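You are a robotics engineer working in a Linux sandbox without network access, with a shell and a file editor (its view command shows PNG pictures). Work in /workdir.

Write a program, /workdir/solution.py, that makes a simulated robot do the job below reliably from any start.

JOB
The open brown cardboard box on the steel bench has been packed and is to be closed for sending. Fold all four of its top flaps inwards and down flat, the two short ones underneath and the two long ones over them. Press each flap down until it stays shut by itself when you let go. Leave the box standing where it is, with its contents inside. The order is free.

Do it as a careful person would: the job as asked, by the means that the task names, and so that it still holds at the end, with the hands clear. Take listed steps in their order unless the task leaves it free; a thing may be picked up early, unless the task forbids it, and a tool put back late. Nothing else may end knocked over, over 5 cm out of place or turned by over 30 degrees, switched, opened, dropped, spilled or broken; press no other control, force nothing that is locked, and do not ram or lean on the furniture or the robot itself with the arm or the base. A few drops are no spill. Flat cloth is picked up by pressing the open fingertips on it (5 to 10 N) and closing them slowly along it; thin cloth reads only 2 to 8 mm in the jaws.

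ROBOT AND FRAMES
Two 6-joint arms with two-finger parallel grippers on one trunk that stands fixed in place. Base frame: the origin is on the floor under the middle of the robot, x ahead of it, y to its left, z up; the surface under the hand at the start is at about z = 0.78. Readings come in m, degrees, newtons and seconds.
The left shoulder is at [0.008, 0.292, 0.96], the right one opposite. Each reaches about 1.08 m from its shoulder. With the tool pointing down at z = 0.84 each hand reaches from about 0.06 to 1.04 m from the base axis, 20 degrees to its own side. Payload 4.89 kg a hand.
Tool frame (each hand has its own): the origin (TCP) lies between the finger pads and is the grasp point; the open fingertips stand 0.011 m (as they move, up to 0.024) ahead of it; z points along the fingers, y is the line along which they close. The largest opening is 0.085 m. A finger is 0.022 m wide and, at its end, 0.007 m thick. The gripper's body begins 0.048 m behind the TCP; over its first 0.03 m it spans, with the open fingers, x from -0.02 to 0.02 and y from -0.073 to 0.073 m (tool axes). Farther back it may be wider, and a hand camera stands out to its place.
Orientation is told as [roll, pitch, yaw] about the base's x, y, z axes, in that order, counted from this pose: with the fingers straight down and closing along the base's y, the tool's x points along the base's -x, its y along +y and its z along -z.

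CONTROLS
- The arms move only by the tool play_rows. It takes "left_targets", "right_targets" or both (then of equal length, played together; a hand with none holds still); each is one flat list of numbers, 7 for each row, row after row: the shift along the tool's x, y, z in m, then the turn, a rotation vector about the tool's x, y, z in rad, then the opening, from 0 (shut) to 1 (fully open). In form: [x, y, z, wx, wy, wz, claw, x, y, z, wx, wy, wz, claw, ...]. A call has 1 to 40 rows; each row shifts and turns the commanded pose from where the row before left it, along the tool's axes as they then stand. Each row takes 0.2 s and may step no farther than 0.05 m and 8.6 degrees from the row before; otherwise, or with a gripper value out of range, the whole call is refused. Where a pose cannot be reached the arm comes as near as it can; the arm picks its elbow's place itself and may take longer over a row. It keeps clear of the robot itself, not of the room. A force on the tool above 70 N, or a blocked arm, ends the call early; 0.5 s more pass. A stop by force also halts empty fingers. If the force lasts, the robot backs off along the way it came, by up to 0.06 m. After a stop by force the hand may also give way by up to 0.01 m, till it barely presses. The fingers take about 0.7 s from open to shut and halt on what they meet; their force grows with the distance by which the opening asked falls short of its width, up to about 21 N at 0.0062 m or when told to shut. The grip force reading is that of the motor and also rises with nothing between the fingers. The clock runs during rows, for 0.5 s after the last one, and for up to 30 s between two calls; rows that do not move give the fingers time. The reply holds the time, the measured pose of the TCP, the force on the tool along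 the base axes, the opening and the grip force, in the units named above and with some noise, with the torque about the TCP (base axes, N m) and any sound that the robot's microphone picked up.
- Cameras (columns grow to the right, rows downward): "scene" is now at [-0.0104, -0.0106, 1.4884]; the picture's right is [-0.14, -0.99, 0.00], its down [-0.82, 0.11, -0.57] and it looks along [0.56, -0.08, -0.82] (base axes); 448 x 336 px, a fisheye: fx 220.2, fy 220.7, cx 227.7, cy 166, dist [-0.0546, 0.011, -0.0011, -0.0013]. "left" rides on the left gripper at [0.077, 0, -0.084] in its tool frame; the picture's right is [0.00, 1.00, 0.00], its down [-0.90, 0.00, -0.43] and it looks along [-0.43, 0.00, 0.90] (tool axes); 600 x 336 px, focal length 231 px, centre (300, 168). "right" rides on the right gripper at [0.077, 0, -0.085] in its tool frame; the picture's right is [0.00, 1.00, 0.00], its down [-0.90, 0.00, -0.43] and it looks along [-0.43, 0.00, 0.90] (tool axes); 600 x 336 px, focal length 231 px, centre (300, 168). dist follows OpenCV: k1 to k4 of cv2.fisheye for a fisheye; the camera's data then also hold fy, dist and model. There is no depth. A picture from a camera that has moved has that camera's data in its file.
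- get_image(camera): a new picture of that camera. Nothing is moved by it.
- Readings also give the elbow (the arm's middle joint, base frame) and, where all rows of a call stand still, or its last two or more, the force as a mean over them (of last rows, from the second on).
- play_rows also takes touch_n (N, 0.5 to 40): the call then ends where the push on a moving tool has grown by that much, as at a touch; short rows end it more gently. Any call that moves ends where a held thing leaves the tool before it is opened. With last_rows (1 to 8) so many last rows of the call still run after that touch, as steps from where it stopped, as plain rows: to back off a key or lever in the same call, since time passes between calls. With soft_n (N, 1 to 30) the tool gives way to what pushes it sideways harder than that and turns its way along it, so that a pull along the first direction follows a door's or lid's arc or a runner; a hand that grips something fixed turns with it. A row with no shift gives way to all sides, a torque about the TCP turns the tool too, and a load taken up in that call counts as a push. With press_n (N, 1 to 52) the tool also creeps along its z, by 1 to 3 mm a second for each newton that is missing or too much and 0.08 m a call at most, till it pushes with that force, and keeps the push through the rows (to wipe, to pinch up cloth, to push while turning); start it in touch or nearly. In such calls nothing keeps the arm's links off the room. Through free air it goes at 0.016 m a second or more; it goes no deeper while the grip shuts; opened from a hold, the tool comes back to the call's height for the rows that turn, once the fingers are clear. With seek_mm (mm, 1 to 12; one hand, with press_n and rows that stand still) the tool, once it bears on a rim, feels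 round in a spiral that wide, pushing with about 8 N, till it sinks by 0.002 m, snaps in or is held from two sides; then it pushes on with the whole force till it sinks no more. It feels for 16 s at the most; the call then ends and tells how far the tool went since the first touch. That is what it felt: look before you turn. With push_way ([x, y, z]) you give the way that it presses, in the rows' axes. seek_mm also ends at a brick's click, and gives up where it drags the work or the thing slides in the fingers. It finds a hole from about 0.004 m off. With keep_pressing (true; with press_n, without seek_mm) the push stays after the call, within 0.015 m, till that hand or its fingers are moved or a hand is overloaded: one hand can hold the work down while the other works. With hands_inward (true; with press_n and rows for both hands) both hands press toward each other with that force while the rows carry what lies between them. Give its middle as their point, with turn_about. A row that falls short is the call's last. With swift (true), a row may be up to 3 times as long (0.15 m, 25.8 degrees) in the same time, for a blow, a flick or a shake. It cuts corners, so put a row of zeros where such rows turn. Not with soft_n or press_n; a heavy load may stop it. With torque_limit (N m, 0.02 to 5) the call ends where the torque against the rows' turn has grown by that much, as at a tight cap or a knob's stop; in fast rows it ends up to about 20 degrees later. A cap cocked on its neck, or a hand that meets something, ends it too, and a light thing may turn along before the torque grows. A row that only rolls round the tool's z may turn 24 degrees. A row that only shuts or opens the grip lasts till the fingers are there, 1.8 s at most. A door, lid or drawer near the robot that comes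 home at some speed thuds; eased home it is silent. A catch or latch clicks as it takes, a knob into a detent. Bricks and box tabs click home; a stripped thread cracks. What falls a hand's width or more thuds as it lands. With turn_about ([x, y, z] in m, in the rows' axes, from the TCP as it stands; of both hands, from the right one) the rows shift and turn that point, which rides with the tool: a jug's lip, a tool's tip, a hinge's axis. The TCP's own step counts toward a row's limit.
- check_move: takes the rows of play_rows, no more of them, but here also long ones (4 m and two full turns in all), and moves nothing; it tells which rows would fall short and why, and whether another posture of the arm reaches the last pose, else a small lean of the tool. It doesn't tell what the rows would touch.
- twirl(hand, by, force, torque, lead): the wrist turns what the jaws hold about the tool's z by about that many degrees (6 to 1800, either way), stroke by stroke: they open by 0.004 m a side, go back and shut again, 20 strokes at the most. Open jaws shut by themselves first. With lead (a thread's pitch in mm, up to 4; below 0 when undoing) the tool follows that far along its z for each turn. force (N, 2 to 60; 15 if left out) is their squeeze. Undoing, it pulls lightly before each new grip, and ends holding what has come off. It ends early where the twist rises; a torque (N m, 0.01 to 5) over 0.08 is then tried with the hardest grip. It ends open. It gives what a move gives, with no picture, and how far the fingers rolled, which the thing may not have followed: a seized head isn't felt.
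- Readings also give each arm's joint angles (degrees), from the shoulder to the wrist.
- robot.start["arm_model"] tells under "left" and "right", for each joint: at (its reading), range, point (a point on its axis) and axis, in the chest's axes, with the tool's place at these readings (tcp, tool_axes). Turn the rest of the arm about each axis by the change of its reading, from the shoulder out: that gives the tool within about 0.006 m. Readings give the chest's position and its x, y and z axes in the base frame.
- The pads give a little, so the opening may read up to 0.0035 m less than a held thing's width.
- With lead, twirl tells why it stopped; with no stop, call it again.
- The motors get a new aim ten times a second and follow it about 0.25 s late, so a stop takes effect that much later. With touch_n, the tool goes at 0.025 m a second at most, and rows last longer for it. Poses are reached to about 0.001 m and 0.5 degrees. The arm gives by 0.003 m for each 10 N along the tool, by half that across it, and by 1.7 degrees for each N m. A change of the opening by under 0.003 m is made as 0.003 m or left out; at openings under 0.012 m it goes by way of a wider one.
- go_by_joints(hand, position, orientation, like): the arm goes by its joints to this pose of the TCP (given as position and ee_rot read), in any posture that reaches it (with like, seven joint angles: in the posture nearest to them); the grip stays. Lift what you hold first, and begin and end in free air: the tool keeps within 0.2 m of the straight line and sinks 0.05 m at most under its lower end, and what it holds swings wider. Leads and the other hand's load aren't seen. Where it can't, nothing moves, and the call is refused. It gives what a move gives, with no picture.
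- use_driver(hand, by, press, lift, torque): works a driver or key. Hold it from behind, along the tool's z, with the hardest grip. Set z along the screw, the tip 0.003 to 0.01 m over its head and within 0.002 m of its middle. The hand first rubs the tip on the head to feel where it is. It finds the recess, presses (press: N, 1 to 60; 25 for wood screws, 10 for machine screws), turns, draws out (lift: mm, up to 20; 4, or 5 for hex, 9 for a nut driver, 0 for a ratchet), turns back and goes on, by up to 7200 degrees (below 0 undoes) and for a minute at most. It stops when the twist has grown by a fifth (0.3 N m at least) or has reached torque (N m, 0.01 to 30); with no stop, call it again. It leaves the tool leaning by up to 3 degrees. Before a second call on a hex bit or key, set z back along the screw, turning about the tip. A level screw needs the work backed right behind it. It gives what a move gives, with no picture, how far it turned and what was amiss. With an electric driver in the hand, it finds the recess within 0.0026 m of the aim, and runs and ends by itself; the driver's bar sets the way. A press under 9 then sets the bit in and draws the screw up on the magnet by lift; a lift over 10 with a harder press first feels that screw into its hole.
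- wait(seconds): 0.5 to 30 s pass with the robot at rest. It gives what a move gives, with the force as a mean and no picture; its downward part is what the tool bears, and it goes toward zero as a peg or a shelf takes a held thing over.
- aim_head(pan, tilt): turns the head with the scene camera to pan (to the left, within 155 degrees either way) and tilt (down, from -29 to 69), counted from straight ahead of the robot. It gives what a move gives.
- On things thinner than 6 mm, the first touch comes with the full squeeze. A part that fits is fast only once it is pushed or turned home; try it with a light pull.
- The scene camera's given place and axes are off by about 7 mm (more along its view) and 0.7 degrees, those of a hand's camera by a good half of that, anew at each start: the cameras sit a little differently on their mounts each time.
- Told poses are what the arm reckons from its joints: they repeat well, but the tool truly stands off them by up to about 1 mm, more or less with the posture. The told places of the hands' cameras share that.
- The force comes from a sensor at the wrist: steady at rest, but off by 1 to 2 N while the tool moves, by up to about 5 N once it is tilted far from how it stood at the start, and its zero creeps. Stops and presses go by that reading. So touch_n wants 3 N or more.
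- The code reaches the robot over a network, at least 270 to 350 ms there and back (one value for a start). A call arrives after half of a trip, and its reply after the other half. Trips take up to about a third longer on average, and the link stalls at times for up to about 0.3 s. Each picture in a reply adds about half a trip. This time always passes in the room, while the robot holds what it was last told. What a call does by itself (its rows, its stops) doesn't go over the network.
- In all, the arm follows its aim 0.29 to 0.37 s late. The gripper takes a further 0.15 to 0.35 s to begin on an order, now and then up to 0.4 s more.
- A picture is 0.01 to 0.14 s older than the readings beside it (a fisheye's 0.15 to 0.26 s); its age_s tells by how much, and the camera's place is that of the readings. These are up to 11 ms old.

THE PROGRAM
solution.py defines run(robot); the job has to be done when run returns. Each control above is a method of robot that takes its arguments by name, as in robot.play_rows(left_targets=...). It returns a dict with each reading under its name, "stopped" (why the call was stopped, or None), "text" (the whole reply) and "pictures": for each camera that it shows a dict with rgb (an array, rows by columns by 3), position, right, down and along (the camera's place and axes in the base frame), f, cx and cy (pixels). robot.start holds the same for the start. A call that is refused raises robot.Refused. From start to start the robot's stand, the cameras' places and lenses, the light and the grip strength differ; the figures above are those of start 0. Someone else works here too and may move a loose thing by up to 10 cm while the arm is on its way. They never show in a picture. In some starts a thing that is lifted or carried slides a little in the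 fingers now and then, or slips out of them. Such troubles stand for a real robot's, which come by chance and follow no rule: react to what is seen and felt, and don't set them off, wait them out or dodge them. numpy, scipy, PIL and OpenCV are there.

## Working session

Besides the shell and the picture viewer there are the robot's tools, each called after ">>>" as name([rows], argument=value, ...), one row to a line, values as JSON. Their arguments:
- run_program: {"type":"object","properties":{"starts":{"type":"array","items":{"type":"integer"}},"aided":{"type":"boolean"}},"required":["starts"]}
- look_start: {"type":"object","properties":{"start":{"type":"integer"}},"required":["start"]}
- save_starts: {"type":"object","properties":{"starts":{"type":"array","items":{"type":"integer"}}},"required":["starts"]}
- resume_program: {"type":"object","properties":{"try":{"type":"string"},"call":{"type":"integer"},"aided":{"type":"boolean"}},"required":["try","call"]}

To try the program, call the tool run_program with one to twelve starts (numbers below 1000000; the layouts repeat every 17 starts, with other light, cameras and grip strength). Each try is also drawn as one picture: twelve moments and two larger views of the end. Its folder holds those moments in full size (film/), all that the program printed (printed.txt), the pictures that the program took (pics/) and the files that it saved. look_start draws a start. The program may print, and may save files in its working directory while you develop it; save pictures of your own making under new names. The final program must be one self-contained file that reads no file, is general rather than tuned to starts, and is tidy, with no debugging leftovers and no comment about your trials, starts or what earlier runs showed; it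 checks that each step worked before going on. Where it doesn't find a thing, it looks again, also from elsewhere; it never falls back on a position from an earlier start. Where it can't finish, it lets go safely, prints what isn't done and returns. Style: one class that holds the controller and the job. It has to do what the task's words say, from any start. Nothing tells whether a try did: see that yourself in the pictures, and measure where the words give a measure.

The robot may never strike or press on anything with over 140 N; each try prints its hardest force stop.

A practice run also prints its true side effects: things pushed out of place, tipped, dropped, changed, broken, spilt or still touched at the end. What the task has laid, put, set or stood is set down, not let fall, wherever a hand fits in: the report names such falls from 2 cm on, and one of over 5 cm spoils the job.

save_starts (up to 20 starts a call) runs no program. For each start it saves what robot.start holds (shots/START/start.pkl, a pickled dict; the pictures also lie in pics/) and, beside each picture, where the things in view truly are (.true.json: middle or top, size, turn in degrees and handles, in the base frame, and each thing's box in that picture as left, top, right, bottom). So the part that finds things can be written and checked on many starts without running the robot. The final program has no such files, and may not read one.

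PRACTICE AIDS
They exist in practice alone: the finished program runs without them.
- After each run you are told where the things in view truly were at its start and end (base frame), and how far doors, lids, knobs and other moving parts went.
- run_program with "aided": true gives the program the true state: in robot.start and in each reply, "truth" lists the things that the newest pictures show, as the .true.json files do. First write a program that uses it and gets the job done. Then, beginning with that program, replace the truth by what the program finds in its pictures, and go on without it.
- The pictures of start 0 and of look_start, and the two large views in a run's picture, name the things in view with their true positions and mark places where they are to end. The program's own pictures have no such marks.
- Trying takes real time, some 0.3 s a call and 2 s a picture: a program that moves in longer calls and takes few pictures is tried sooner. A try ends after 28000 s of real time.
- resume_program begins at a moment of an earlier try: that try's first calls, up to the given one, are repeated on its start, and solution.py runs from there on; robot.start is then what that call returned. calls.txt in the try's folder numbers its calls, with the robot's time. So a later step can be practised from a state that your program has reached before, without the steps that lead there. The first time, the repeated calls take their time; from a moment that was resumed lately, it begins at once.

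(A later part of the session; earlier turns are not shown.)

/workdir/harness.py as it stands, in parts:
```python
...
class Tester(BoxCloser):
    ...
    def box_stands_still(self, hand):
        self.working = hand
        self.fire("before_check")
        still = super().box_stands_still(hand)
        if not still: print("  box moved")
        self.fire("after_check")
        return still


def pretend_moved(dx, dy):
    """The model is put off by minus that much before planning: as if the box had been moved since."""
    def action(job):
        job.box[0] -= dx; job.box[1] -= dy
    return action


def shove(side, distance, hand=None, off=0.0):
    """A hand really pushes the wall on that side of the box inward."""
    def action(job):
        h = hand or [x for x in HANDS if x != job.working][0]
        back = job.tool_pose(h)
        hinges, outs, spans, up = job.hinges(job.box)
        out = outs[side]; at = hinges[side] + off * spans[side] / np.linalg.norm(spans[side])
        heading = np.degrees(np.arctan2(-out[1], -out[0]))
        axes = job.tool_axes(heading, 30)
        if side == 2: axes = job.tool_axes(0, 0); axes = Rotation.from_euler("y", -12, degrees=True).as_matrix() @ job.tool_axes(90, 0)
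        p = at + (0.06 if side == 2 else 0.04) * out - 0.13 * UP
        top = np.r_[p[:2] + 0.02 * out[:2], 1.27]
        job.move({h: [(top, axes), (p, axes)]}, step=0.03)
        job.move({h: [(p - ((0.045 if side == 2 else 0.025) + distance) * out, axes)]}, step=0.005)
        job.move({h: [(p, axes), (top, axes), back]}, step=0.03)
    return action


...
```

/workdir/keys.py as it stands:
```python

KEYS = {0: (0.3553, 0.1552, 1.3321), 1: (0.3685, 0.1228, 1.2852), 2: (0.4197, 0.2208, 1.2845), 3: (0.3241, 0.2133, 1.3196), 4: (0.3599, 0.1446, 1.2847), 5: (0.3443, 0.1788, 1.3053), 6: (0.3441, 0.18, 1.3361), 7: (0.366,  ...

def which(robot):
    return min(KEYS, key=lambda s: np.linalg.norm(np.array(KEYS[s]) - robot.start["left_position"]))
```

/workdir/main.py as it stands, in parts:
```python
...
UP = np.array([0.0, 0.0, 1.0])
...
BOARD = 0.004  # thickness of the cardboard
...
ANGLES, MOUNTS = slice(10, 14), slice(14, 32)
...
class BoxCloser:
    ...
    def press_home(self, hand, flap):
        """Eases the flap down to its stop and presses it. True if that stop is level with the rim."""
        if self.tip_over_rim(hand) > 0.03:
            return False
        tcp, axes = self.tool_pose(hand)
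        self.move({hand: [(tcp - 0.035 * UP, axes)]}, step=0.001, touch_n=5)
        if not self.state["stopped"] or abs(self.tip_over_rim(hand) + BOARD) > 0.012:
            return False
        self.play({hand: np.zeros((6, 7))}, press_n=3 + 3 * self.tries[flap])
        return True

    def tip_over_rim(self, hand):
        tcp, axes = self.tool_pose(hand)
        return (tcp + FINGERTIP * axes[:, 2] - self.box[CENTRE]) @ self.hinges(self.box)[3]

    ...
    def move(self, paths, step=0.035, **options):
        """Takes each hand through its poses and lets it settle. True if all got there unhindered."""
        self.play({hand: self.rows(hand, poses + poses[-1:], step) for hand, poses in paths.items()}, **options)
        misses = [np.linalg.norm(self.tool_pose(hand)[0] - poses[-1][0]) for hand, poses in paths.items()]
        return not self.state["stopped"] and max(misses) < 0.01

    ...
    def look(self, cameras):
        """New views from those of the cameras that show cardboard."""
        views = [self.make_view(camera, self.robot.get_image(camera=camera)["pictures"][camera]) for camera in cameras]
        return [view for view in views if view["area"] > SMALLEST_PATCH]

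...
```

View /workdir/runs/011_start4/film.png

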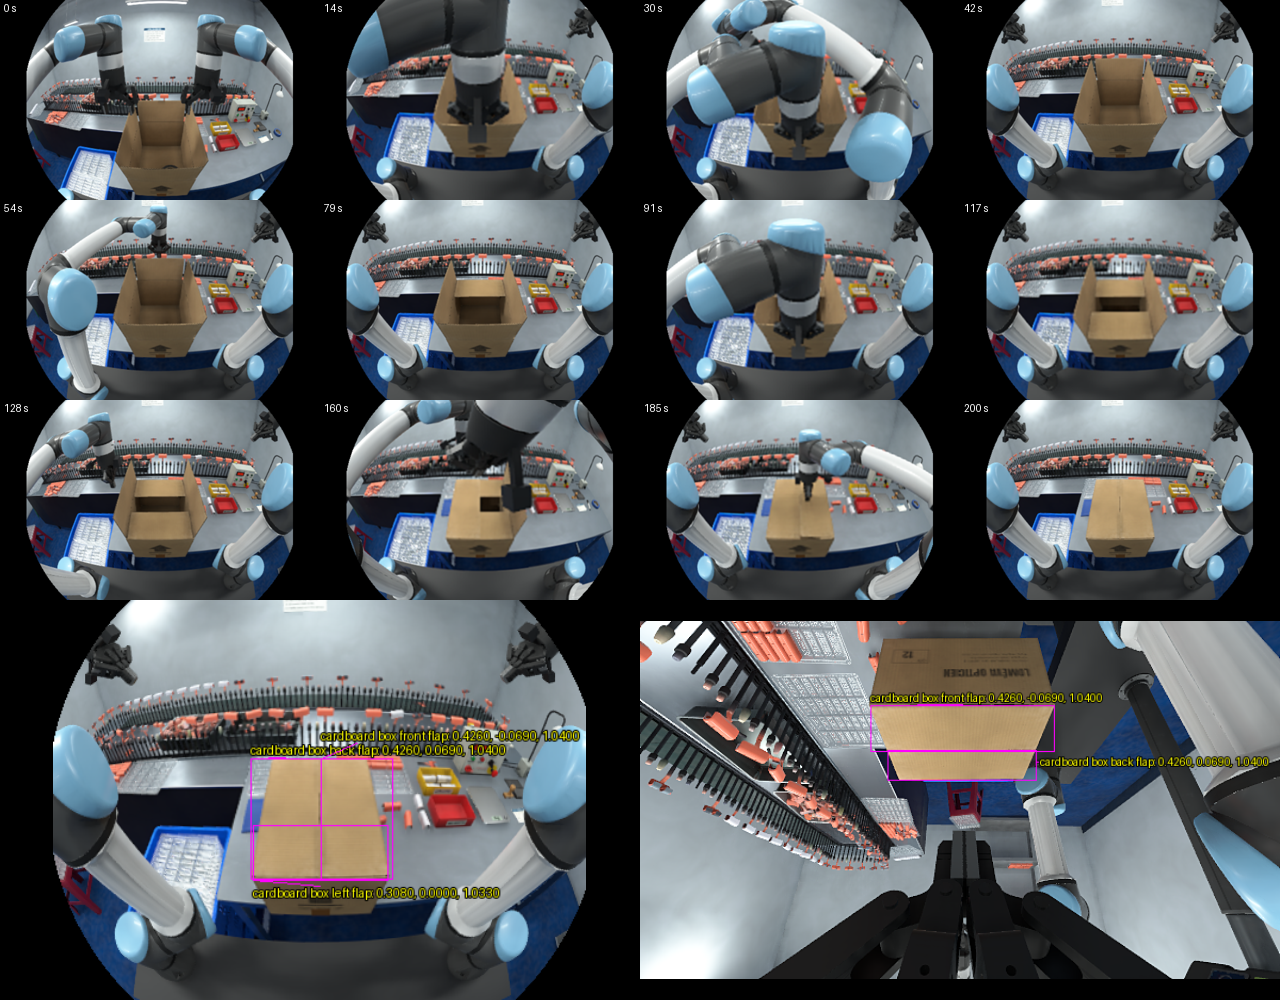

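View /workdir/runs/011_start2/film.png

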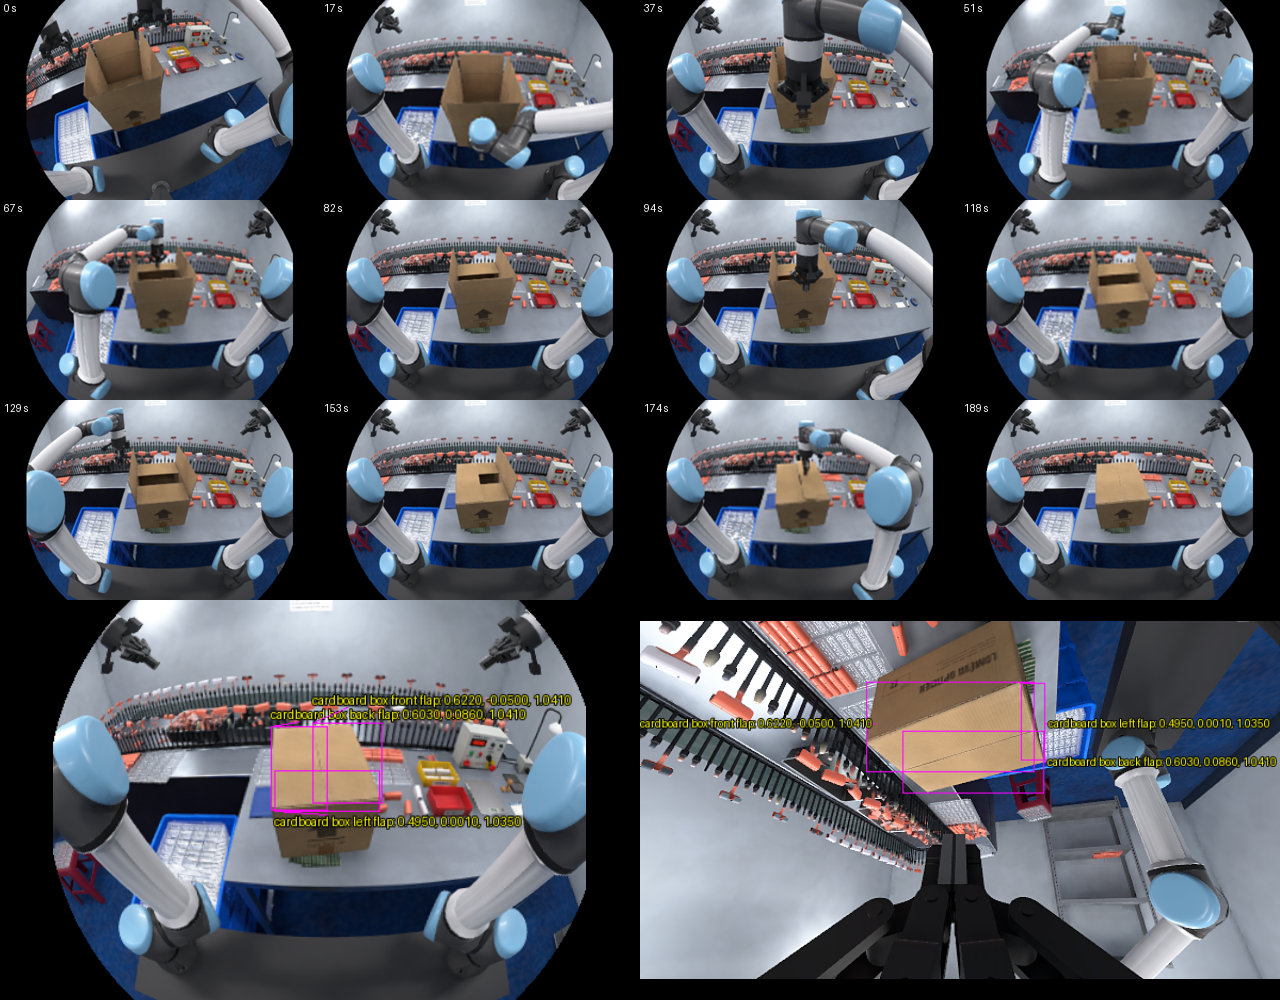

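```bash
cd /workdir && head -30 runs/011_start4/calls.txt | tr '\n' ';'; ls runs/011_start4/pics | head -40
```

```text
1 1.4 s aim_head;2 1.7 s get_image;3 5.5 s play_rows;4 5.8 s get_image;5 6.4 s get_image;6 6.9 s get_image;7 9.9 s check_move;8 14.1 s play_rows;9 14.4 s get_image;10 15.0 s get_image;11 19.7 s play_rows;12 24.7 s play_rows;13 28.7 s play_rows;14 29.9 s play_rows;15 31.1 s play_rows;16 32.3 s play_rows;17 32.6 s get_image;18 33.2 s get_image;19 35.0 s play_rows;20 36.2 s play_rows;21 41.5 s play_rows;22 41.8 s get_image;23 42.3 s get_image;24 42.8 s get_image;25 44.0 s check_move;26 44.3 s check_move;27 48.5 s play_rows;28 48.8 s get_image;29 49.3 s get_image;30 53.5 s play_rows;000_left.json
000_left.png
000_right.json
000_right.png
000_scene.json
000_scene.png
002_scene.json
002_scene.png
004_scene.json
004_scene.png
005_left.json
005_left.png
006_right.json
006_right.png
010_scene.json
010_scene.png
011_right.json
011_right.png
021_scene.json
021_scene.png
022_right.json
022_right.png
027_scene.json
027_scene.png
028_left.json
028_left.png
029_right.json
029_right.png
034_scene.json
034_scene.png
035_right.json
035_right.png
037_scene.json
037_scene.png
038_right.json
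038_right.png
047_scene.json
047_scene.png
048_left.json
048_left.png
```

```bash
cd /workdir && cat otest.py && nproc && head -30 o1.txt | cut -c1-200
```

```text
# offline test of main.py's perception on logged pictures
import pickle,glob,time,sys,numpy as np
from main import *
np.set_printoptions(precision=3,suppress=True,linewidth=200)
IDX={'right flap':0,'back flap':1,'left flap':2,'front flap':3}
class Fake: start=None
def true_of(e):
    T=e['truth']; c=(np.array(T['back flap']['pivot'])+T['front flap']['pivot'])/2
    d=np.array(T['back flap']['pivot'])-T['front flap']['pivot']
    return c,np.degrees(np.arctan2(-d[0],d[1])),np.array([T[k]['now'] for k in IDX])
def views_of(p,e,cams=CAMERAS):
    p.state=e['read']; return [p.make_view(c,e['pics'][c]) for c in cams]
if __name__=='__main__':
  bad=[];mv=[];pe=[];n=0
  for f in sorted(glob.glob(sys.argv[1])):
    log=pickle.load(open(f,'rb')); p=BoxCloser(Fake)
    for i,e in enumerate(log):
        kind=e['tag'].split()[-1]; k=IDX.get(' '.join(e['tag'].split()[:2]),0)
        if kind in('above','beside'):
            V=views_of(p,e,('scene','right' if k in(0,1) else 'left')); b=p.refine(V,p.box,KNOWN_SPREAD)[1]
            mv.append((np.linalg.norm(p.hinges(b)[0]-p.hinges(p.box)[0],axis=1).max(),k,min(v['area'] for v in V))); continue
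        if kind in('part','done'): p.box[10+k]=-90; p.pressed[k]=True
        V=views_of(p,e); b=p.measure(V,k); c,yaw,a=true_of(e); n+=1
        if b is None: print(f,i,'NO FIT'); continue
        p.box=b; err=b[10:14]-a; bad.append(np.mean(p.outline_errors(V,b)>3)); pe.append(b[:3]-c)
        if abs(err).max()>3.5 or (a[err>2.5]<-89).any(): print(f[5:16],i,e['tag'],'true',a.round(),'err',err.round())
  print(n,'looks; outlier share max %.3f'%max(bad),'centre err min/max',np.min(pe,0),np.max(pe,0))
  if mv: print('still check max by flap',[round(max(m[0] for m in mv if m[1]==k),4) for k in range(4)],'min area',min(m[2] for m in mv))
2
007_start12 4 right flap part true [-82.   5.   7.   1.] err [-8.  2.  1.  2.]
007_start12 8 left flap part true [-90.   5. -85.   1.] err [ 0.  2. -5.  2.]
007_start13 4 right flap part true [-81.   5.   7.   1.] err [-5.  3.  1.  2.]
54 looks; outlier share max 0.020 centre err min/max [-0.003 -0.001 -0.001] [0.011 0.011 0.006]
```

```bash
cd /workdir && python3 - <<'E'
s=open('main.py').read()
s=s.replace('''        self.move({hand: [(tcp - 0.035 * UP, axes)]}, step=0.001, touch_n=5)
        if not self.state["stopped"] or abs(self.tip_over_rim(hand) + BOARD) > 0.012:
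''','''        self.move({hand: [(tcp - 0.038 * UP, axes)]}, step=0.001, touch_n=5)
        if not self.state["stopped"] or self.tip_over_rim(hand) > 0.012:
''')
open('main.py','w').write(s)
h=open('harness.py').read()
h=h.replace('''        if not still: print("  box moved")
''','''        if getattr(self, "blind", 0) > 0:
            self.blind -= 1; still = True
        if not still: print("  box moved")
''')
h=h.replace('''def shove(''','''def unseen(dx, dy):
    """As pretend_moved, and the next two checks miss it: as if the box had been moved after the last look."""
    def action(job):
        pretend_moved(dx, dy)(job); job.blind = 2
    return action


def shove(''')
open('harness.py','w').write(h)
E
cat > scen.py <<'E'

def SCENARIO(robot):
    s = which(robot); print("scenario", s)
    return {
        0: {("after_check", 2): shove(3, 0.08)},
        2: {("survey", 1): unseen(0.09, 0.0), ("survey", 4): unseen(0.0, 0.08)},
        3: {("survey", 1): unseen(0.0, -0.10), ("survey", 2): unseen(0.0, 0.10)},
        4: {("survey", 2): unseen(-0.06, 0.0), ("survey", 4): unseen(0.1, 0.0)},
        5: {("survey", 2): unseen(0.03, 0.03), ("survey", 3): unseen(0.0, -0.03), ("survey", 4): unseen(0.0, 0.03)},
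    }[s]
E
cat main.py harness.py keys.py scen.py > solution.py
```

```text
(no output)
```

>>> run_program(starts=[0,2,3,4,5], aided=true)

```text
start 0: the program ran to its end; ended at 175 s after 70 calls; force stops 0; side effects: carton was pushed out of place; picture: runs/012_start0/film.png
truly, at the start (base frame, m): cardboard box left flap middle [0.279, 0.049, 1.099], turned to 7.1 degrees (shut -90.0, open 60.0); cardboard box right flap middle [0.668, 0.051, 1.107], turned to 5.5 degrees (shut -90.0, open 60.0); cardboard box back flap middle [0.474, 0.194, 1.108], turned to 5.3 degrees (shut -90.0, open 60.0); cardboard box front flap middle [0.475, -0.093, 1.108], turned to 5.0 degrees (shut -90.0, open 60.0)
truly, at the end (base frame, m): cardboard box left flap middle [0.338, 0.117, 1.034], turned to -90.0 degrees (shut -90.0, open 60.0); cardboard box right flap middle [0.57, 0.164, 1.034], turned to -90.0 degrees (shut -90.0, open 60.0); cardboard box back flap middle [0.44, 0.208, 1.038], turned to -90.0 degrees (shut -90.0, open 60.0); cardboard box front flap middle [0.468, 0.073, 1.038], turned to -90.0 degrees (shut -90.0, open 60.0)
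truly, parts that move: cardboard box left flap turns from -90 (shut) to 60 (open) degrees: 7.1 at the start, -90 to 7.1 on the way, -90 at the end; cardboard box right flap turns from -90 (shut) to 60 (open) degrees: 5.5 at the start, -90 to 5.7 on the way, -90 at the end; cardboard box back flap turns from -90 (shut) to 60 (open) degrees: 5.3 at the start, -90 to 5.5 on the way, -90 at the end; cardboard box front flap turns from -90 (shut) to 60 (open) degrees: 5 at the start, -90 to 5.3 on the way, -90 at the end
scenario 0
survey [0.478 0.054 1.047] yaw 0.6 [8. 8. 8. 8.] true [0.476 0.05  1.04 ] [5.5, 5.3, 7.1, 5.0]
 turn 2 -90.0
  EVENT after_check 2
    53.3 left {'touch_n': 5} stopped in row 28 (left hand): the force [0.3893, 0.0532, 1.0586] [0.5, -0.3, 0.6] 
    55.5 left {'press_n': 6} None [0.3893, 0.0531, 1.0585] [0.0, 0.6, 7.2] 
survey [0.455 0.144 1.048] yaw 11.5 [  7.   7. -90.   7.] true [0.454 0.14  1.038] [5.7, 5.4, -90.0, 5.2]
 turn 0 -90.0
    91.7 left {'touch_n': 5} stopped in row 32 (left hand): the force [0.5424, 0.1617, 1.0588] [0.4, 0.3, 0.8] 
    93.8 left {'press_n': 6} None [0.5424, 0.1617, 1.0587] [-0.5, 0.7, 6.9] 
survey [0.457 0.145 1.049] yaw 11.5 [-90.   8. -90.   7.] true [0.454 0.14  1.038] [-90.0, 5.5, -90.0, 5.2]
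 turn 1 -90.0
    129.4 left {'touch_n': 5} stopped in row 28 (left hand): the force [0.4503, 0.1813, 1.0635] [0.7, -0.2, 1.1] 
    131.6 left {'press_n': 6} None [0.4503, 0.1813, 1.0634] [-0.4, 0.4, 7.4] 
survey [0.457 0.145 1.049] yaw 11.7 [-90. -90. -90.   8.] true [0.454 0.14  1.038] [-90.0, -90.0, -90.0, 5.3]
 turn 3 -90.0
    164.9 right {'touch_n': 5} stopped in row 27 (right hand): the forc [0.4647, 0.1083, 1.0637] [0.1, 0.4, 0.5] 
    167.0 right {'press_n': 6} None [0.4647, 0.1083, 1.0636] [-0.5, -0.2, 6.0] 
survey [0.458 0.145 1.049] yaw 11.8 [-90. -90. -90. -90.] true [0.454 0.14  1.038] [-90.0, -90.0, -90.0, -90.0]
The box is closed: all four flaps lie flat, the short ones underneath.

start 2: the program ran to its end; ended at 193 s after 82 calls; force stops 0; side effects: none; picture: runs/012_start2/film.png
truly, at the start (base frame, m): cardboard box left flap middle [0.279, -0.001, 1.099], turned to 7.1 degrees (shut -90.0, open 60.0); cardboard box right flap middle [0.668, 0.001, 1.107], turned to 5.5 degrees (shut -90.0, open 60.0); cardboard box back flap middle [0.474, 0.143, 1.108], turned to 5.3 degrees (shut -90.0, open 60.0); cardboard box front flap middle [0.475, -0.143, 1.108], turned to 5.0 degrees (shut -90.0, open 60.0); cardboard box middle [0.478, 0.0, 0.921], turned 0.0 degrees
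truly, at the end (base frame, m): cardboard box left flap middle [0.358, 0.0, 1.033], turned to -90.0 degrees (shut -90.0, open 60.0); cardboard box back flap middle [0.476, 0.069, 1.04], turned to -90.0 degrees (shut -90.0, open 60.0); cardboard box front flap middle [0.476, -0.069, 1.04], turned to -90.0 degrees (shut -90.0, open 60.0)
truly, parts that move: cardboard box left flap turns from -90 (shut) to 60 (open) degrees: 7.1 at the start, -90 to 7.1 on the way, -90 at the end; cardboard box right flap turns from -90 (shut) to 60 (open) degrees: 5.5 at the start, -90 to 5.5 on the way, -90 at the end; cardboard box back flap turns from -90 (shut) to 60 (open) degrees: 5.3 at the start, -90 to 5.5 on the way, -90 at the end; cardboard box front flap turns from -90 (shut) to 60 (open) degrees: 5 at the start, -90 to 5.1 on the way, -90 at the end
scenario 2
survey [0.479 0.    1.043] yaw 0.2 [7. 8. 8. 8.] true [0.476 0.    1.04 ] [5.5, 5.3, 7.1, 5.0]
  EVENT survey 1
 turn 2 -90.0
    36.2 right {'touch_n': 5} stopped in row 25 (right hand): the forc [0.3011, -0.0, 1.057] [-0.5, 0.3, 0.2] THUD
    38.4 right {'press_n': 6} None [0.301, -0.0, 1.0567] [-1.8, -0.7, 6.6] 
survey [0.479 0.    1.044] yaw 0.4 [  8.   8. -90.   8.] true [0.476 0.    1.04 ] [5.5, 5.4, -90.0, 5.1]
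 turn 0 -90.0
    check: short
    74.9 left {'touch_n': 5} stopped in row 27 (left hand): the force [0.5667, 0.0007, 1.0621] [-0.9, -0.1, 1.4] 
    77.2 left {'press_n': 6} None [0.5669, 0.0008, 1.0618] [-1.0, 0.6, 6.4] 
survey [4.800e-01 1.000e-03 1.046e+00] yaw -0.0 [-90.   8. -90.   7.] true [0.476 0.    1.04 ] [-90.0, 5.4, -90.0, 5.1]
 turn 3 -90.0
    111.2 right {'touch_n': 5} stopped in row 23 (right hand): the forc [0.4793, -0.036, 1.0651] [-0.6, -0.3, 1.1] 
    113.5 right {'press_n': 6} None [0.4794, -0.0359, 1.0649] [-0.8, -0.9, 6.5] 
survey [0.481 0.002 1.047] yaw 0.2 [-90.   8. -90. -90.] true [0.476 0.    1.04 ] [-90.0, 5.5, -90.0, -90.0]
  EVENT survey 4
 turn 1 -90.0
    147.1 left {'touch_n': 5} stopped in row 25 (left hand): the force [0.4805, -0.0416, 1.0652] [-0.5, -0.5, 0.7] 
    149.2 left {'press_n': 6} None [0.4805, -0.0417, 1.0651] [-0.7, -0.4, 4.7] 
survey [0.481 0.002 1.048] yaw 0.2 [-90.   8. -90. -90.] true [0.476 0.    1.04 ] [-90.0, 5.5, -90.0, -90.0]
 turn 1 -90.0
    182.4 left {'touch_n': 5} stopped in row 25 (left hand): the force [0.4805, 0.0398, 1.0654] [-0.5, 0.1, 1.3] 
    184.7 left {'press_n': 9} None [0.4806, 0.0398, 1.0651] [-1.2, 0.9, 9.1] 
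survey [0.481 0.002 1.047] yaw 0.2 [-90. -90. -90. -90.] true [0.476 0.    1.04 ] [-90.0, -90.0, -90.0, -90.0]
The box is closed: all four flaps lie flat, the short ones underneath.

start 3: the program ran to its end; ended at 159 s after 70 calls; force stops 0; side effects: none; picture: runs/012_start3/film.png
truly, at the start (base frame, m): cardboard box left flap middle [0.279, 0.049, 1.099], turned to 7.1 degrees (shut -90.0, open 60.0); cardboard box right flap middle [0.668, 0.051, 1.107], turned to 5.5 degrees (shut -90.0, open 60.0); cardboard box back flap middle [0.474, 0.194, 1.108], turned to 5.3 degrees (shut -90.0, open 60.0); cardboard box front flap middle [0.475, -0.093, 1.108], turned to 5.0 degrees (shut -90.0, open 60.0)
truly, at the end (base frame, m): cardboard box left flap middle [0.357, 0.05, 1.033], turned to -90.0 degrees (shut -90.0, open 60.0); cardboard box back flap middle [0.476, 0.119, 1.04], turned to -90.0 degrees (shut -90.0, open 60.0); cardboard box front flap middle [0.476, -0.019, 1.04], turned to -90.0 degrees (shut -90.0, open 60.0)
truly, parts that move: cardboard box left flap turns from -90 (shut) to 60 (open) degrees: 7.1 at the start, -90 to 7.1 on the way, -90 at the end; cardboard box right flap turns from -90 (shut) to 60 (open) degrees: 5.5 at the start, -90 to 5.5 on the way, -90 at the end; cardboard box back flap turns from -90 (shut) to 60 (open) degrees: 5.3 at the start, -90 to 19.8 on the way, -90 at the end; cardboard box front flap turns from -90 (shut) to 60 (open) degrees: 5 at the start, -90 to 13.9 on the way, -90 at the end
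scenario 3
survey [0.478 0.055 1.043] yaw 0.5 [7. 8. 8. 8.] true [0.476 0.05  1.04 ] [5.5, 5.3, 7.1, 5.0]
  EVENT survey 1
 turn 2 -90.0
    35.3 left {'touch_n': 5} stopped in row 25 (left hand): the force [0.3891, 0.1531, 1.0591] [-0.1, -0.1, 1.5] 
    37.5 left {'press_n': 6} None [0.3892, 0.1532, 1.0589] [-0.8, 0.4, 5.4] 
survey [0.477 0.055 1.044] yaw 0.1 [  7.  23. -90.   7.] true [0.476 0.05  1.04 ] [5.5, 19.6, -90.0, 5.1]
  EVENT survey 2
 turn 0 -90.0
    check: short
    74.4 right {'touch_n': 5} stopped in row 27 (right hand): the forc [0.5651, -0.0438, 1.0624] [0.2, 0.7, 1.6] 
    76.6 right {'press_n': 6} None [0.5652, -0.0437, 1.0621] [-0.3, 0.1, 7.1] 
survey [0.478 0.055 1.046] yaw 0.4 [-90.  22. -90.  15.] true [0.476 0.05  1.04 ] [-90.0, 19.8, -90.0, 13.8]
 turn 1 -90.0
    112.7 left {'touch_n': 5} stopped in row 23 (left hand): the force [0.4773, 0.0933, 1.0656] [-0.3, -0.3, 1.2] 
    114.8 left {'press_n': 6} None [0.4774, 0.0933, 1.0654] [0.0, 0.1, 5.3] 
survey [0.478 0.056 1.046] yaw 0.5 [-90. -90. -90.  16.] true [0.476 0.05  1.04 ] [-90.0, -90.0, -90.0, 13.9]
 turn 3 -90.0
    149.1 right {'touch_n': 5} stopped in row 22 (right hand): the forc [0.4779, 0.0179, 1.0654] [0.1, -0.3, 1.5] 
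    151.3 right {'press_n': 6} None [0.4779, 0.0179, 1.0652] [-0.1, -0.4, 5.4] 
survey [0.478 0.056 1.046] yaw 0.4 [-90. -90. -90. -90.] true [0.476 0.05  1.04 ] [-90.0, -90.0, -90.0, -90.0]
The box is closed: all four flaps lie flat, the short ones underneath.

start 4: the program ran to its end; ended at 181 s after 82 calls; force stops 0; side effects: none; picture: runs/012_start4/film.png
truly, at the start (base frame, m): cardboard box left flap middle [0.229, -0.001, 1.099], turned to 7.1 degrees (shut -90.0, open 60.0); cardboard box right flap middle [0.618, 0.001, 1.107], turned to 5.5 degrees (shut -90.0, open 60.0); cardboard box back flap middle [0.424, 0.143, 1.108], turned to 5.3 degrees (shut -90.0, open 60.0); cardboard box front flap middle [0.425, -0.143, 1.108], turned to 5.0 degrees (shut -90.0, open 60.0); cardboard box middle [0.428, 0.0, 0.921], turned 0.0 degrees
truly, at the end (base frame, m): cardboard box left flap middle [0.308, -0.001, 1.033], turned to -90.0 degrees (shut -90.0, open 60.0); cardboard box back flap middle [0.426, 0.069, 1.04], turned to -90.0 degrees (shut -90.0, open 60.0); cardboard box front flap middle [0.426, -0.069, 1.04], turned to -90.0 degrees (shut -90.0, open 60.0)
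truly, parts that move: cardboard box left flap turns from -90 (shut) to 60 (open) degrees: 7.1 at the start, -90 to 7.1 on the way, -90 at the end; cardboard box right flap turns from -90 (shut) to 60 (open) degrees: 5.5 at the start, -90 to 5.5 on the way, -90 at the end; cardboard box back flap turns from -90 (shut) to 60 (open) degrees: 5.3 at the start, -90 to 5.4 on the way, -90 at the end; cardboard box front flap turns from -90 (shut) to 60 (open) degrees: 5 at the start, -90 to 5.2 on the way, -90 at the end
scenario 4
survey [0.425 0.003 1.043] yaw 0.1 [7. 8. 8. 8.] true [0.426 0.    1.04 ] [5.5, 5.3, 7.1, 5.0]
 turn 2 -90.0
    35.8 left {'touch_n': 5} stopped in row 23 (left hand): the force [0.3349, 0.0032, 1.0591] [-0.4, 0.2, 1.3] 
    38.0 left {'press_n': 6} None [0.3348, 0.0032, 1.0589] [-0.9, 0.7, 5.2] 
survey [0.425 0.004 1.044] yaw 0.3 [  7.   8. -90.   7.] true [0.426 0.    1.04 ] [5.5, 5.4, -90.0, 5.1]
  EVENT survey 2
 turn 0 -90.0
    check: short
    check: short
    64.5 left {'touch_n': 8} stopped in row 18 (left hand): the force [0.6292, 0.0052, 1.1652] [0.0, -1.0, 1.2] 
survey [0.425 0.004 1.045] yaw 0.2 [  3.   8. -90.   7.] true [0.426 0.    1.04 ] [1.4, 5.4, -90.0, 5.1]
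 turn 0 -90.0
    check: short
    99.3 left {'touch_n': 5} stopped in row 28 (left hand): the force [0.5134, 0.0033, 1.0626] [-0.7, 0.4, 0.5] THUD
    101.5 left {'press_n': 9} None [0.5137, 0.0033, 1.0622] [-1.6, 0.8, 8.2] 
survey [0.426 0.003 1.046] yaw 0.2 [-90.   8. -90.   7.] true [0.426 0.    1.04 ] [-90.0, 5.4, -90.0, 5.1]
  EVENT survey 4
 turn 1 -90.0
    135.9 left {'touch_n': 5} stopped in row 25 (left hand): the force [0.3263, 0.0416, 1.0633] [-0.6, 0.6, 0.5] THUD
    138.2 left {'press_n': 6} None [0.3263, 0.0416, 1.0632] [-1.3, 1.1, 7.0] 
survey [0.428 0.004 1.045] yaw 0.4 [-90. -90. -90.   8.] true [0.426 0.    1.04 ] [-90.0, -90.0, -90.0, 5.2]
 turn 3 -90.0
    171.3 right {'touch_n': 5} stopped in row 23 (right hand): the forc [0.4279, -0.0346, 1.0652] [-0.6, -0.3, 1.1] 
    173.4 right {'press_n': 6} None [0.4281, -0.0346, 1.0651] [-1.3, -0.8, 6.9] 
survey [0.426 0.004 1.045] yaw 0.2 [-90. -90. -90. -90.] true [0.426 0.    1.04 ] [-90.0, -90.0, -90.0, -90.0]
The box is closed: all four flaps lie flat, the short ones underneath.

start 5: the program ran to its end; ended at 154 s after 67 calls; force stops 0; side effects: none; picture: runs/012_start5/film.png
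truly, at the start (base frame, m): cardboard box left flap middle [0.279, -0.001, 1.099], turned to 7.1 degrees (shut -90.0, open 60.0); cardboard box right flap middle [0.668, 0.001, 1.107], turned to 5.5 degrees (shut -90.0, open 60.0); cardboard box back flap middle [0.474, 0.143, 1.108], turned to 5.3 degrees (shut -90.0, open 60.0); cardboard box front flap middle [0.475, -0.143, 1.108], turned to 5.0 degrees (shut -90.0, open 60.0); cardboard box middle [0.478, 0.0, 0.921], turned 0.0 degrees
truly, at the end (base frame, m): cardboard box left flap middle [0.357, 0.0, 1.033], turned to -90.0 degrees (shut -90.0, open 60.0); cardboard box back flap middle [0.476, 0.069, 1.04], turned to -90.0 degrees (shut -90.0, open 60.0); cardboard box front flap middle [0.476, -0.069, 1.04], turned to -90.0 degrees (shut -90.0, open 60.0)
truly, parts that move: cardboard box left flap turns from -90 (shut) to 60 (open) degrees: 7.1 at the start, -90 to 7.1 on the way, -90 at the end; cardboard box right flap turns from -90 (shut) to 60 (open) degrees: 5.5 at the start, -90 to 5.5 on the way, -90 at the end; cardboard box back flap turns from -90 (shut) to 60 (open) degrees: 5.3 at the start, -90 to 5.5 on the way, -90 at the end; cardboard box front flap turns from -90 (shut) to 60 (open) degrees: 5 at the start, -90 to 5.1 on the way, -90 at the end
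scenario 5
survey [0.479 0.005 1.04 ] yaw 0.6 [7. 8. 8. 8.] true [0.476 0.    1.04 ] [5.5, 5.3, 7.1, 5.0]
 turn 2 -90.0
    35.7 left {'touch_n': 5} stopped in row 22 (left hand): the force [0.3897, 0.004, 1.0582] [0.3, -0.1, 1.3] 
    37.9 left {'press_n': 6} None [0.3897, 0.0039, 1.0581] [-0.5, 0.6, 5.6] 
survey [0.479 0.006 1.041] yaw 0.3 [  7.   8. -90.   8.] true [0.476 0.    1.04 ] [5.5, 5.4, -90.0, 5.1]
  EVENT survey 2
 turn 0 -90.0
    check: short
    72.9 right {'touch_n': 5} stopped in row 23 (right hand): the forc [0.5379, -0.0241, 1.062] [-0.5, -0.5, 1.0] 
    75.1 right {'press_n': 6} None [0.538, -0.024, 1.0617] [-0.3, -0.4, 6.6] 
survey [0.48  0.006 1.042] yaw -0.1 [-90.   8. -90.   7.] true [0.476 0.    1.04 ] [-90.0, 5.4, -90.0, 5.1]
  EVENT survey 3
 turn 3 -90.0
    108.4 right {'touch_n': 5} stopped in row 19 (right hand): the forc [0.4799, -0.001, 1.0653] [-0.4, 0.0, 1.1] 
    110.6 right {'press_n': 6} None [0.4799, -0.001, 1.0652] [-0.4, -0.3, 4.6] 
survey [0.48  0.006 1.043] yaw 0.1 [-90.   8. -90. -90.] true [0.476 0.    1.04 ] [-90.0, 5.5, -90.0, -90.0]
  EVENT survey 4
 turn 1 -90.0
    143.6 left {'touch_n': 5} stopped in row 21 (left hand): the force [0.4792, 0.0137, 1.0647] [-0.3, 0.2, 0.9] 
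    145.8 left {'press_n': 6} None [0.4792, 0.0137, 1.0646] [-0.6, 0.6, 7.0] 
survey [0.48  0.006 1.043] yaw 0.1 [-90. -90. -90. -90.] true [0.476 0.    1.04 ] [-90.0, -90.0, -90.0, -90.0]
The box is closed: all four flaps lie flat, the short ones underneath.
```

```bash
cd /workdir && cat > scen.py <<'E'

def unpress(flap):
    def action(job): job.pressed[flap] = False
    return action

def fail_measures(n):
    def action(job):
        real = job.measure; left = [n]
        def measure(views, first):
            box = real(views, first)
            print("   measure", None if box is None else (np.round(box[:3], 3).tolist(), np.round(box[ANGLES]).tolist()), [v["area"] for v in views], job.state["left_position"], job.state["right_position"])
            left[0] -= 1
            return None if left[0] >= 0 else box
        job.measure = measure
    return action

def SCENARIO(robot):
    s = which(robot); print("scenario", s)
    return {
        6: {("survey", 2): unpress(2), ("survey", 4): unpress(0), ("survey", 7): lambda job: (unpress(1)(job), unpress(3)(job))},
        7: {("survey", 1): fail_measures(4)},
        8: {("survey", 2): fail_measures(9)},
    }[s]
E
cat main.py harness.py keys.py scen.py > solution.py
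```

```text
(no output)
```

>>> run_program(starts=[6,7,8], aided=true)

```text
start 6: the program ran to its end; ended at 301 s after 127 calls; force stops 0; side effects: none; picture: runs/013_start6/film.png
truly, at the start (base frame, m): cardboard box left flap middle [0.279, 0.049, 1.099], turned to 7.1 degrees (shut -90.0, open 60.0); cardboard box right flap middle [0.668, 0.051, 1.107], turned to 5.5 degrees (shut -90.0, open 60.0); cardboard box back flap middle [0.474, 0.193, 1.108], turned to 5.3 degrees (shut -90.0, open 60.0); cardboard box front flap middle [0.475, -0.093, 1.108], turned to 5.0 degrees (shut -90.0, open 60.0)
truly, at the end (base frame, m): cardboard box left flap middle [0.358, 0.05, 1.033], turned to -90.0 degrees (shut -90.0, open 60.0); cardboard box back flap middle [0.476, 0.119, 1.04], turned to -90.0 degrees (shut -90.0, open 60.0); cardboard box front flap middle [0.476, -0.019, 1.04], turned to -90.0 degrees (shut -90.0, open 60.0)
truly, parts that move: cardboard box left flap turns from -90 (shut) to 60 (open) degrees: 7.1 at the start, -90 to 7.1 on the way, -90 at the end; cardboard box right flap turns from -90 (shut) to 60 (open) degrees: 5.5 at the start, -90 to 5.5 on the way, -90 at the end; cardboard box back flap turns from -90 (shut) to 60 (open) degrees: 5.3 at the start, -90 to 5.5 on the way, -90 at the end; cardboard box front flap turns from -90 (shut) to 60 (open) degrees: 5 at the start, -90 to 5.2 on the way, -90 at the end
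one [0.3894, 0.0515, 1.0596] [-1.3, 0.5, 7.2] 
survey [0.479 0.052 1.047] yaw -0.0 [  7.   8. -90.   8.] true [0.476 0.05  1.04 ] [5.5, 5.4, -90.0, 5.1]
  EVENT survey 2
 turn 0 -90.0
    check: short
    76.6 left {'touch_n': 5} stopped in row 28 (left hand): the force [0.5674, 0.0528, 1.0636] [-0.6, 0.1, 1.2] THUD
    78.8 left {'press_n': 6} None [0.5675, 0.053, 1.0632] [-1.5, 0.9, 6.7] 
survey [0.48  0.052 1.048] yaw 0.0 [-90.   8. -90.   7.] true [0.476 0.05  1.04 ] [-90.0, 5.4, -90.0, 5.1]
 turn 2 -90.0
    112.5 left {'touch_n': 5} stopped in row 28 (left hand): the force [0.3896, 0.052, 1.0598] [-0.4, 0.4, 0.9] 
    114.7 left {'press_n': 9} None [0.3895, 0.0518, 1.0595] [-1.5, 1.3, 9.4] 
survey [0.48  0.053 1.048] yaw 0.1 [-90.   8. -90.   7.] true [0.476 0.05  1.04 ] [-90.0, 5.5, -90.0, 5.2]
  EVENT survey 4
 turn 0 -90.0
    148.7 left {'touch_n': 5} stopped in row 30 (left hand): the force [0.5696, 0.0526, 1.0634] [-0.4, 0.4, 1.1] 
    150.9 left {'press_n': 9} None [0.5695, 0.0527, 1.063] [1.2, 0.4, 9.1] 
survey [0.48  0.053 1.048] yaw -0.0 [-90.   8. -90.   7.] true [0.476 0.05  1.04 ] [-90.0, 5.5, -90.0, 5.2]
 turn 3 -90.0
    185.7 right {'touch_n': 5} stopped in row 27 (right hand): the forc [0.4786, 0.0156, 1.0652] [0.2, 0.2, 1.1] 
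    187.9 right {'press_n': 6} None [0.4787, 0.0157, 1.0651] [-0.7, -0.4, 6.7] 
survey [0.48  0.054 1.048] yaw 0.1 [-90.   8. -90. -90.] true [0.476 0.05  1.04 ] [-90.0, 5.5, -90.0, -90.0]
 turn 1 -90.0
    221.7 left {'touch_n': 5} stopped in row 24 (left hand): the force [0.4803, 0.0908, 1.0662] [0.2, 0.1, 0.9] 
    223.9 left {'press_n': 6} None [0.4805, 0.0909, 1.0661] [-0.5, 1.1, 6.7] 
survey [0.48  0.054 1.049] yaw 0.1 [-90. -90. -90. -90.] true [0.476 0.05  1.04 ] [-90.0, -90.0, -90.0, -90.0]
  EVENT survey 7
 turn 1 -90.0
    256.3 left {'touch_n': 5} stopped in row 25 (left hand): the force [0.4795, 0.0912, 1.0661] [-0.2, 0.2, 0.6] 
    258.5 left {'press_n': 9} None [0.4797, 0.0913, 1.0659] [-1.2, 0.8, 8.8] 
survey [0.481 0.053 1.049] yaw 0.2 [-90. -90. -90. -90.] true [0.476 0.05  1.04 ] [-90.0, -90.0, -90.0, -90.0]
 turn 3 -90.0
    290.8 right {'touch_n': 5} stopped in row 25 (right hand): the forc [0.4804, 0.0157, 1.0655] [-0.2, 0.2, 0.8] 
    293.0 right {'press_n': 9} None [0.4806, 0.0158, 1.0654] [-0.2, -0.6, 8.7] 
survey [0.481 0.054 1.049] yaw 0.3 [-90. -90. -90. -90.] true [0.476 0.05  1.04 ] [-90.0, -90.0, -90.0, -90.0]
The box is closed: all four flaps lie flat, the short ones underneath.

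start 7: the program ran to its end; ended at 176 s after 91 calls; force stops 0; side effects: none; picture: runs/013_start7/film.png
truly, at the start (base frame, m): cardboard box left flap middle [0.229, -0.001, 1.099], turned to 7.1 degrees (shut -90.0, open 60.0); cardboard box right flap middle [0.618, 0.001, 1.107], turned to 5.5 degrees (shut -90.0, open 60.0); cardboard box back flap middle [0.424, 0.144, 1.108], turned to 5.3 degrees (shut -90.0, open 60.0); cardboard box front flap middle [0.425, -0.143, 1.108], turned to 5.0 degrees (shut -90.0, open 60.0)
truly, at the end (base frame, m): cardboard box left flap middle [0.308, 0.0, 1.033], turned to -90.0 degrees (shut -90.0, open 60.0); cardboard box back flap middle [0.426, 0.069, 1.04], turned to -90.0 degrees (shut -90.0, open 60.0); cardboard box front flap middle [0.426, -0.069, 1.04], turned to -90.0 degrees (shut -90.0, open 60.0)
truly, parts that move: cardboard box left flap turns from -90 (shut) to 60 (open) degrees: 7.1 at the start, -90 to 7.1 on the way, -90 at the end; cardboard box right flap turns from -90 (shut) to 60 (open) degrees: 5.5 at the start, -90 to 5.5 on the way, -90 at the end; cardboard box back flap turns from -90 (shut) to 60 (open) degrees: 5.3 at the start, -90 to 5.4 on the way, -90 at the end; cardboard box front flap turns from -90 (shut) to 60 (open) degrees: 5 at the start, -90 to 5.2 on the way, -90 at the end
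s_n': 6} None [0.3384, 0.0006, 1.0588] [-0.5, 0.1, 5.4] 
   measure ([0.429, 0.003, 1.041], [7.0, 8.0, -90.0, 7.0]) [np.int64(22900), np.int64(28564), np.int64(28991)] [0.4291, 0.3835, 1.4097] [0.4294, -0.3769, 1.4099]
   measure ([0.43, 0.003, 1.041], [8.0, 8.0, -90.0, 8.0]) [np.int64(22904), np.int64(26754), np.int64(28436)] [0.3555, 0.3892, 1.4201] [0.3553, -0.3708, 1.4204]
   measure ([0.429, 0.003, 1.042], [7.0, 8.0, -90.0, 7.0]) [np.int64(22890), np.int64(25232), np.int64(26549)] [0.5343, 0.3893, 1.4201] [0.5343, -0.3715, 1.4204]
   measure ([0.432, 0.002, 1.04], [8.0, 8.0, -90.0, 8.0]) [np.int64(22913), np.int64(23778), np.int64(25290)] [0.2744, 0.389, 1.4204] [0.2749, -0.3706, 1.4196]
   measure ([0.429, 0.003, 1.041], [7.0, 8.0, -90.0, 7.0]) [np.int64(22883), np.int64(27435), np.int64(29054)] [0.4546, 0.3893, 1.4199] [0.4545, -0.3709, 1.4188]
survey [0.429 0.003 1.041] yaw 0.1 [  7.   8. -90.   7.] true [0.426 0.    1.04 ] [5.5, 5.4, -90.0, 5.1]
 turn 0 -90.0
    check: short
    97.7 left {'touch_n': 5} stopped in row 23 (left hand): the force [0.519, 0.0019, 1.0632] [-0.1, -0.2, 1.7] 
    99.8 left {'press_n': 6} None [0.5192, 0.002, 1.0628] [-0.8, 0.6, 6.6] 
   measure ([0.431, 0.003, 1.042], [-90.0, 7.0, -90.0, 7.0]) [np.int64(19613), np.int64(27097), np.int64(27523)] [0.4302, 0.383, 1.4112] [0.4296, -0.377, 1.4109]
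survey [0.431 0.003 1.042] yaw 0.1 [-90.   7. -90.   7.] true [0.426 0.    1.04 ] [-90.0, 5.4, -90.0, 5.1]
 turn 1 -90.0
    131.8 left {'touch_n': 5} stopped in row 19 (left hand): the force [0.4293, 0.0409, 1.0657] [-0.4, 0.3, 1.2] 
    133.9 left {'press_n': 6} None [0.4294, 0.0409, 1.0656] [-1.0, 1.2, 7.2] 
   measure ([0.431, 0.004, 1.042], [-90.0, -90.0, -90.0, 7.0]) [np.int64(16871), np.int64(25231), np.int64(22353)] [0.4328, 0.3828, 1.4126] [0.431, -0.3771, 1.4122]
survey [0.431 0.004 1.042] yaw 0.2 [-90. -90. -90.   7.] true [0.426 0.    1.04 ] [-90.0, -90.0, -90.0, 5.2]
 turn 3 -90.0
    165.8 right {'touch_n': 5} stopped in row 20 (right hand): the forc [0.4298, -0.0339, 1.0654] [-0.3, -0.1, 1.3] 
    167.9 right {'press_n': 6} None [0.4298, -0.0338, 1.0653] [-0.8, -0.4, 5.2] 
   measure ([0.431, 0.004, 1.042], [-90.0, -90.0, -90.0, -90.0]) [np.int64(14315), np.int64(20383), np.int64(20721)] [0.4306, 0.3836, 1.4126] [0.4318, -0.3749, 1.4134]
survey [0.431 0.004 1.042] yaw 0.3 [-90. -90. -90. -90.] true [0.426 0.    1.04 ] [-90.0, -90.0, -90.0, -90.0]
The box is closed: all four flaps lie flat, the short ones underneath.

start 8: the program ran to its end; ended at 115 s after 63 calls; force stops 0; side effects: none; picture: runs/013_start8/film.png
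truly, at the start (base frame, m): cardboard box left flap middle [0.279, -0.001, 1.099], turned to 7.1 degrees (shut -90.0, open 60.0); cardboard box right flap middle [0.668, 0.001, 1.107], turned to 5.5 degrees (shut -90.0, open 60.0); cardboard box back flap middle [0.474, 0.143, 1.108], turned to 5.3 degrees (shut -90.0, open 60.0); cardboard box front flap middle [0.475, -0.143, 1.108], turned to 5.0 degrees (shut -90.0, open 60.0); cardboard box middle [0.478, 0.0, 0.921], turned 0.0 degrees
truly, at the end (base frame, m): cardboard box left flap middle [0.358, 0.0, 1.033], turned to -90.0 degrees (shut -90.0, open 60.0); cardboard box right flap middle [0.594, 0.0, 1.038], turned to -90.0 degrees (shut -90.0, open 60.0); cardboard box back flap middle [0.474, 0.143, 1.108], turned to 5.4 degrees (shut -90.0, open 60.0); cardboard box front flap middle [0.475, -0.143, 1.108], turned to 5.1 degrees (shut -90.0, open 60.0)
truly, parts that move: cardboard box left flap turns from -90 (shut) to 60 (open) degrees: 7.1 at the start, -90 to 7.1 on the way, -90 at the end; cardboard box right flap turns from -90 (shut) to 60 (open) degrees: 5.5 at the start, -90 to 5.5 on the way, -90 at the end; cardboard box back flap turns from -90 (shut) to 60 (open) degrees: 5.3 at the start, 5.3 to 5.4 on the way, 5.4 at the end; cardboard box front flap turns from -90 (shut) to 60 (open) degrees: 5 at the start, 5 to 5.1 on the way, 5.1 at the end
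scenario 8
survey [0.478 0.    1.046] yaw -0.2 [7. 8. 8. 8.] true [0.476 0.    1.04 ] [5.5, 5.3, 7.1, 5.0]
 turn 2 -90.0
    36.6 left {'touch_n': 5} stopped in row 25 (left hand): the force [0.3875, 0.0004, 1.0593] [-0.2, 0.5, 1.0] 
    38.7 left {'press_n': 6} None [0.3875, 0.0004, 1.0591] [-0.4, 1.1, 5.3] 
survey [0.477 0.    1.046] yaw -0.2 [  7.   8. -90.   8.] true [0.476 0.    1.04 ] [5.5, 5.4, -90.0, 5.1]
  EVENT survey 2
 turn 0 -90.0
    check: short
    73.9 right {'touch_n': 5} stopped in row 28 (right hand): the forc [0.5659, -0.0006, 1.0628] [0.5, 0.3, 1.2] 
    76.0 right {'press_n': 6} None [0.566, -0.0004, 1.0625] [-0.1, 0.2, 5.7] 
   measure ([0.479, 0.001, 1.048], [-90.0, 8.0, -90.0, 7.0]) [np.int64(16918), np.int64(26546), np.int64(26966)] [0.4779, 0.3802, 1.416] [0.478, -0.3797, 1.4164]
   measure ([0.48, 0.001, 1.047], [-90.0, 8.0, -90.0, 8.0]) [np.int64(16922), np.int64(22612), np.int64(26352)] [0.3745, 0.4041, 1.4206] [0.3745, -0.3557, 1.4203]
   measure ([0.479, 0.0, 1.048], [-90.0, 8.0, -90.0, 7.0]) [np.int64(16871), np.int64(23500), np.int64(27627)] [0.55, 0.4039, 1.4199] [0.5534, -0.3555, 1.4207]
   measure ([0.479, 0.001, 1.047], [-90.0, 8.0, -90.0, 7.0]) [np.int64(16914), np.int64(20578), np.int64(23617)] [0.2969, 0.4056, 1.4185] [0.296, -0.3562, 1.4184]
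   measure ([0.478, 0.001, 1.047], [-90.0, 8.0, -90.0, 7.0]) [np.int64(16921), np.int64(24587), np.int64(29044)] [0.474, 0.4038, 1.4199] [0.4748, -0.356, 1.4199]
Stopped: the box can't be made out in the pictures. Not done: 0 short and 2 long flaps aren't known to be shut.
```

```bash
cd /workdir && cp main.py solution.py && (python3 -m pyflakes solution.py 2>&1 || true) && python3 -c "import ast;ast.parse(open('solution.py').read())" && grep -n "print\|open(\|truth\|^class\|^def\|^import\|^from" solution.py && awk 'length>120' solution.py | wc -l && md5sum solution.py
```

```text
python3.13: No module named pyflakes
9:import cv2
10:import numpy as np
11:from scipy.ndimage import map_coordinates
12:from scipy.optimize import least_squares
13:from scipy.spatial.transform import Rotation
46:class BoxCloser:
62:            print("The box is closed: all four flaps lie flat, the short ones underneath.")
64:            print(f"Stopped: {trouble}. Not done: {self.what_is_open()}.")
88:    def what_is_open(self):
501:def run(robot):
0
429182c5130bb1b4eccf492a24e46ed6  solution.py
```

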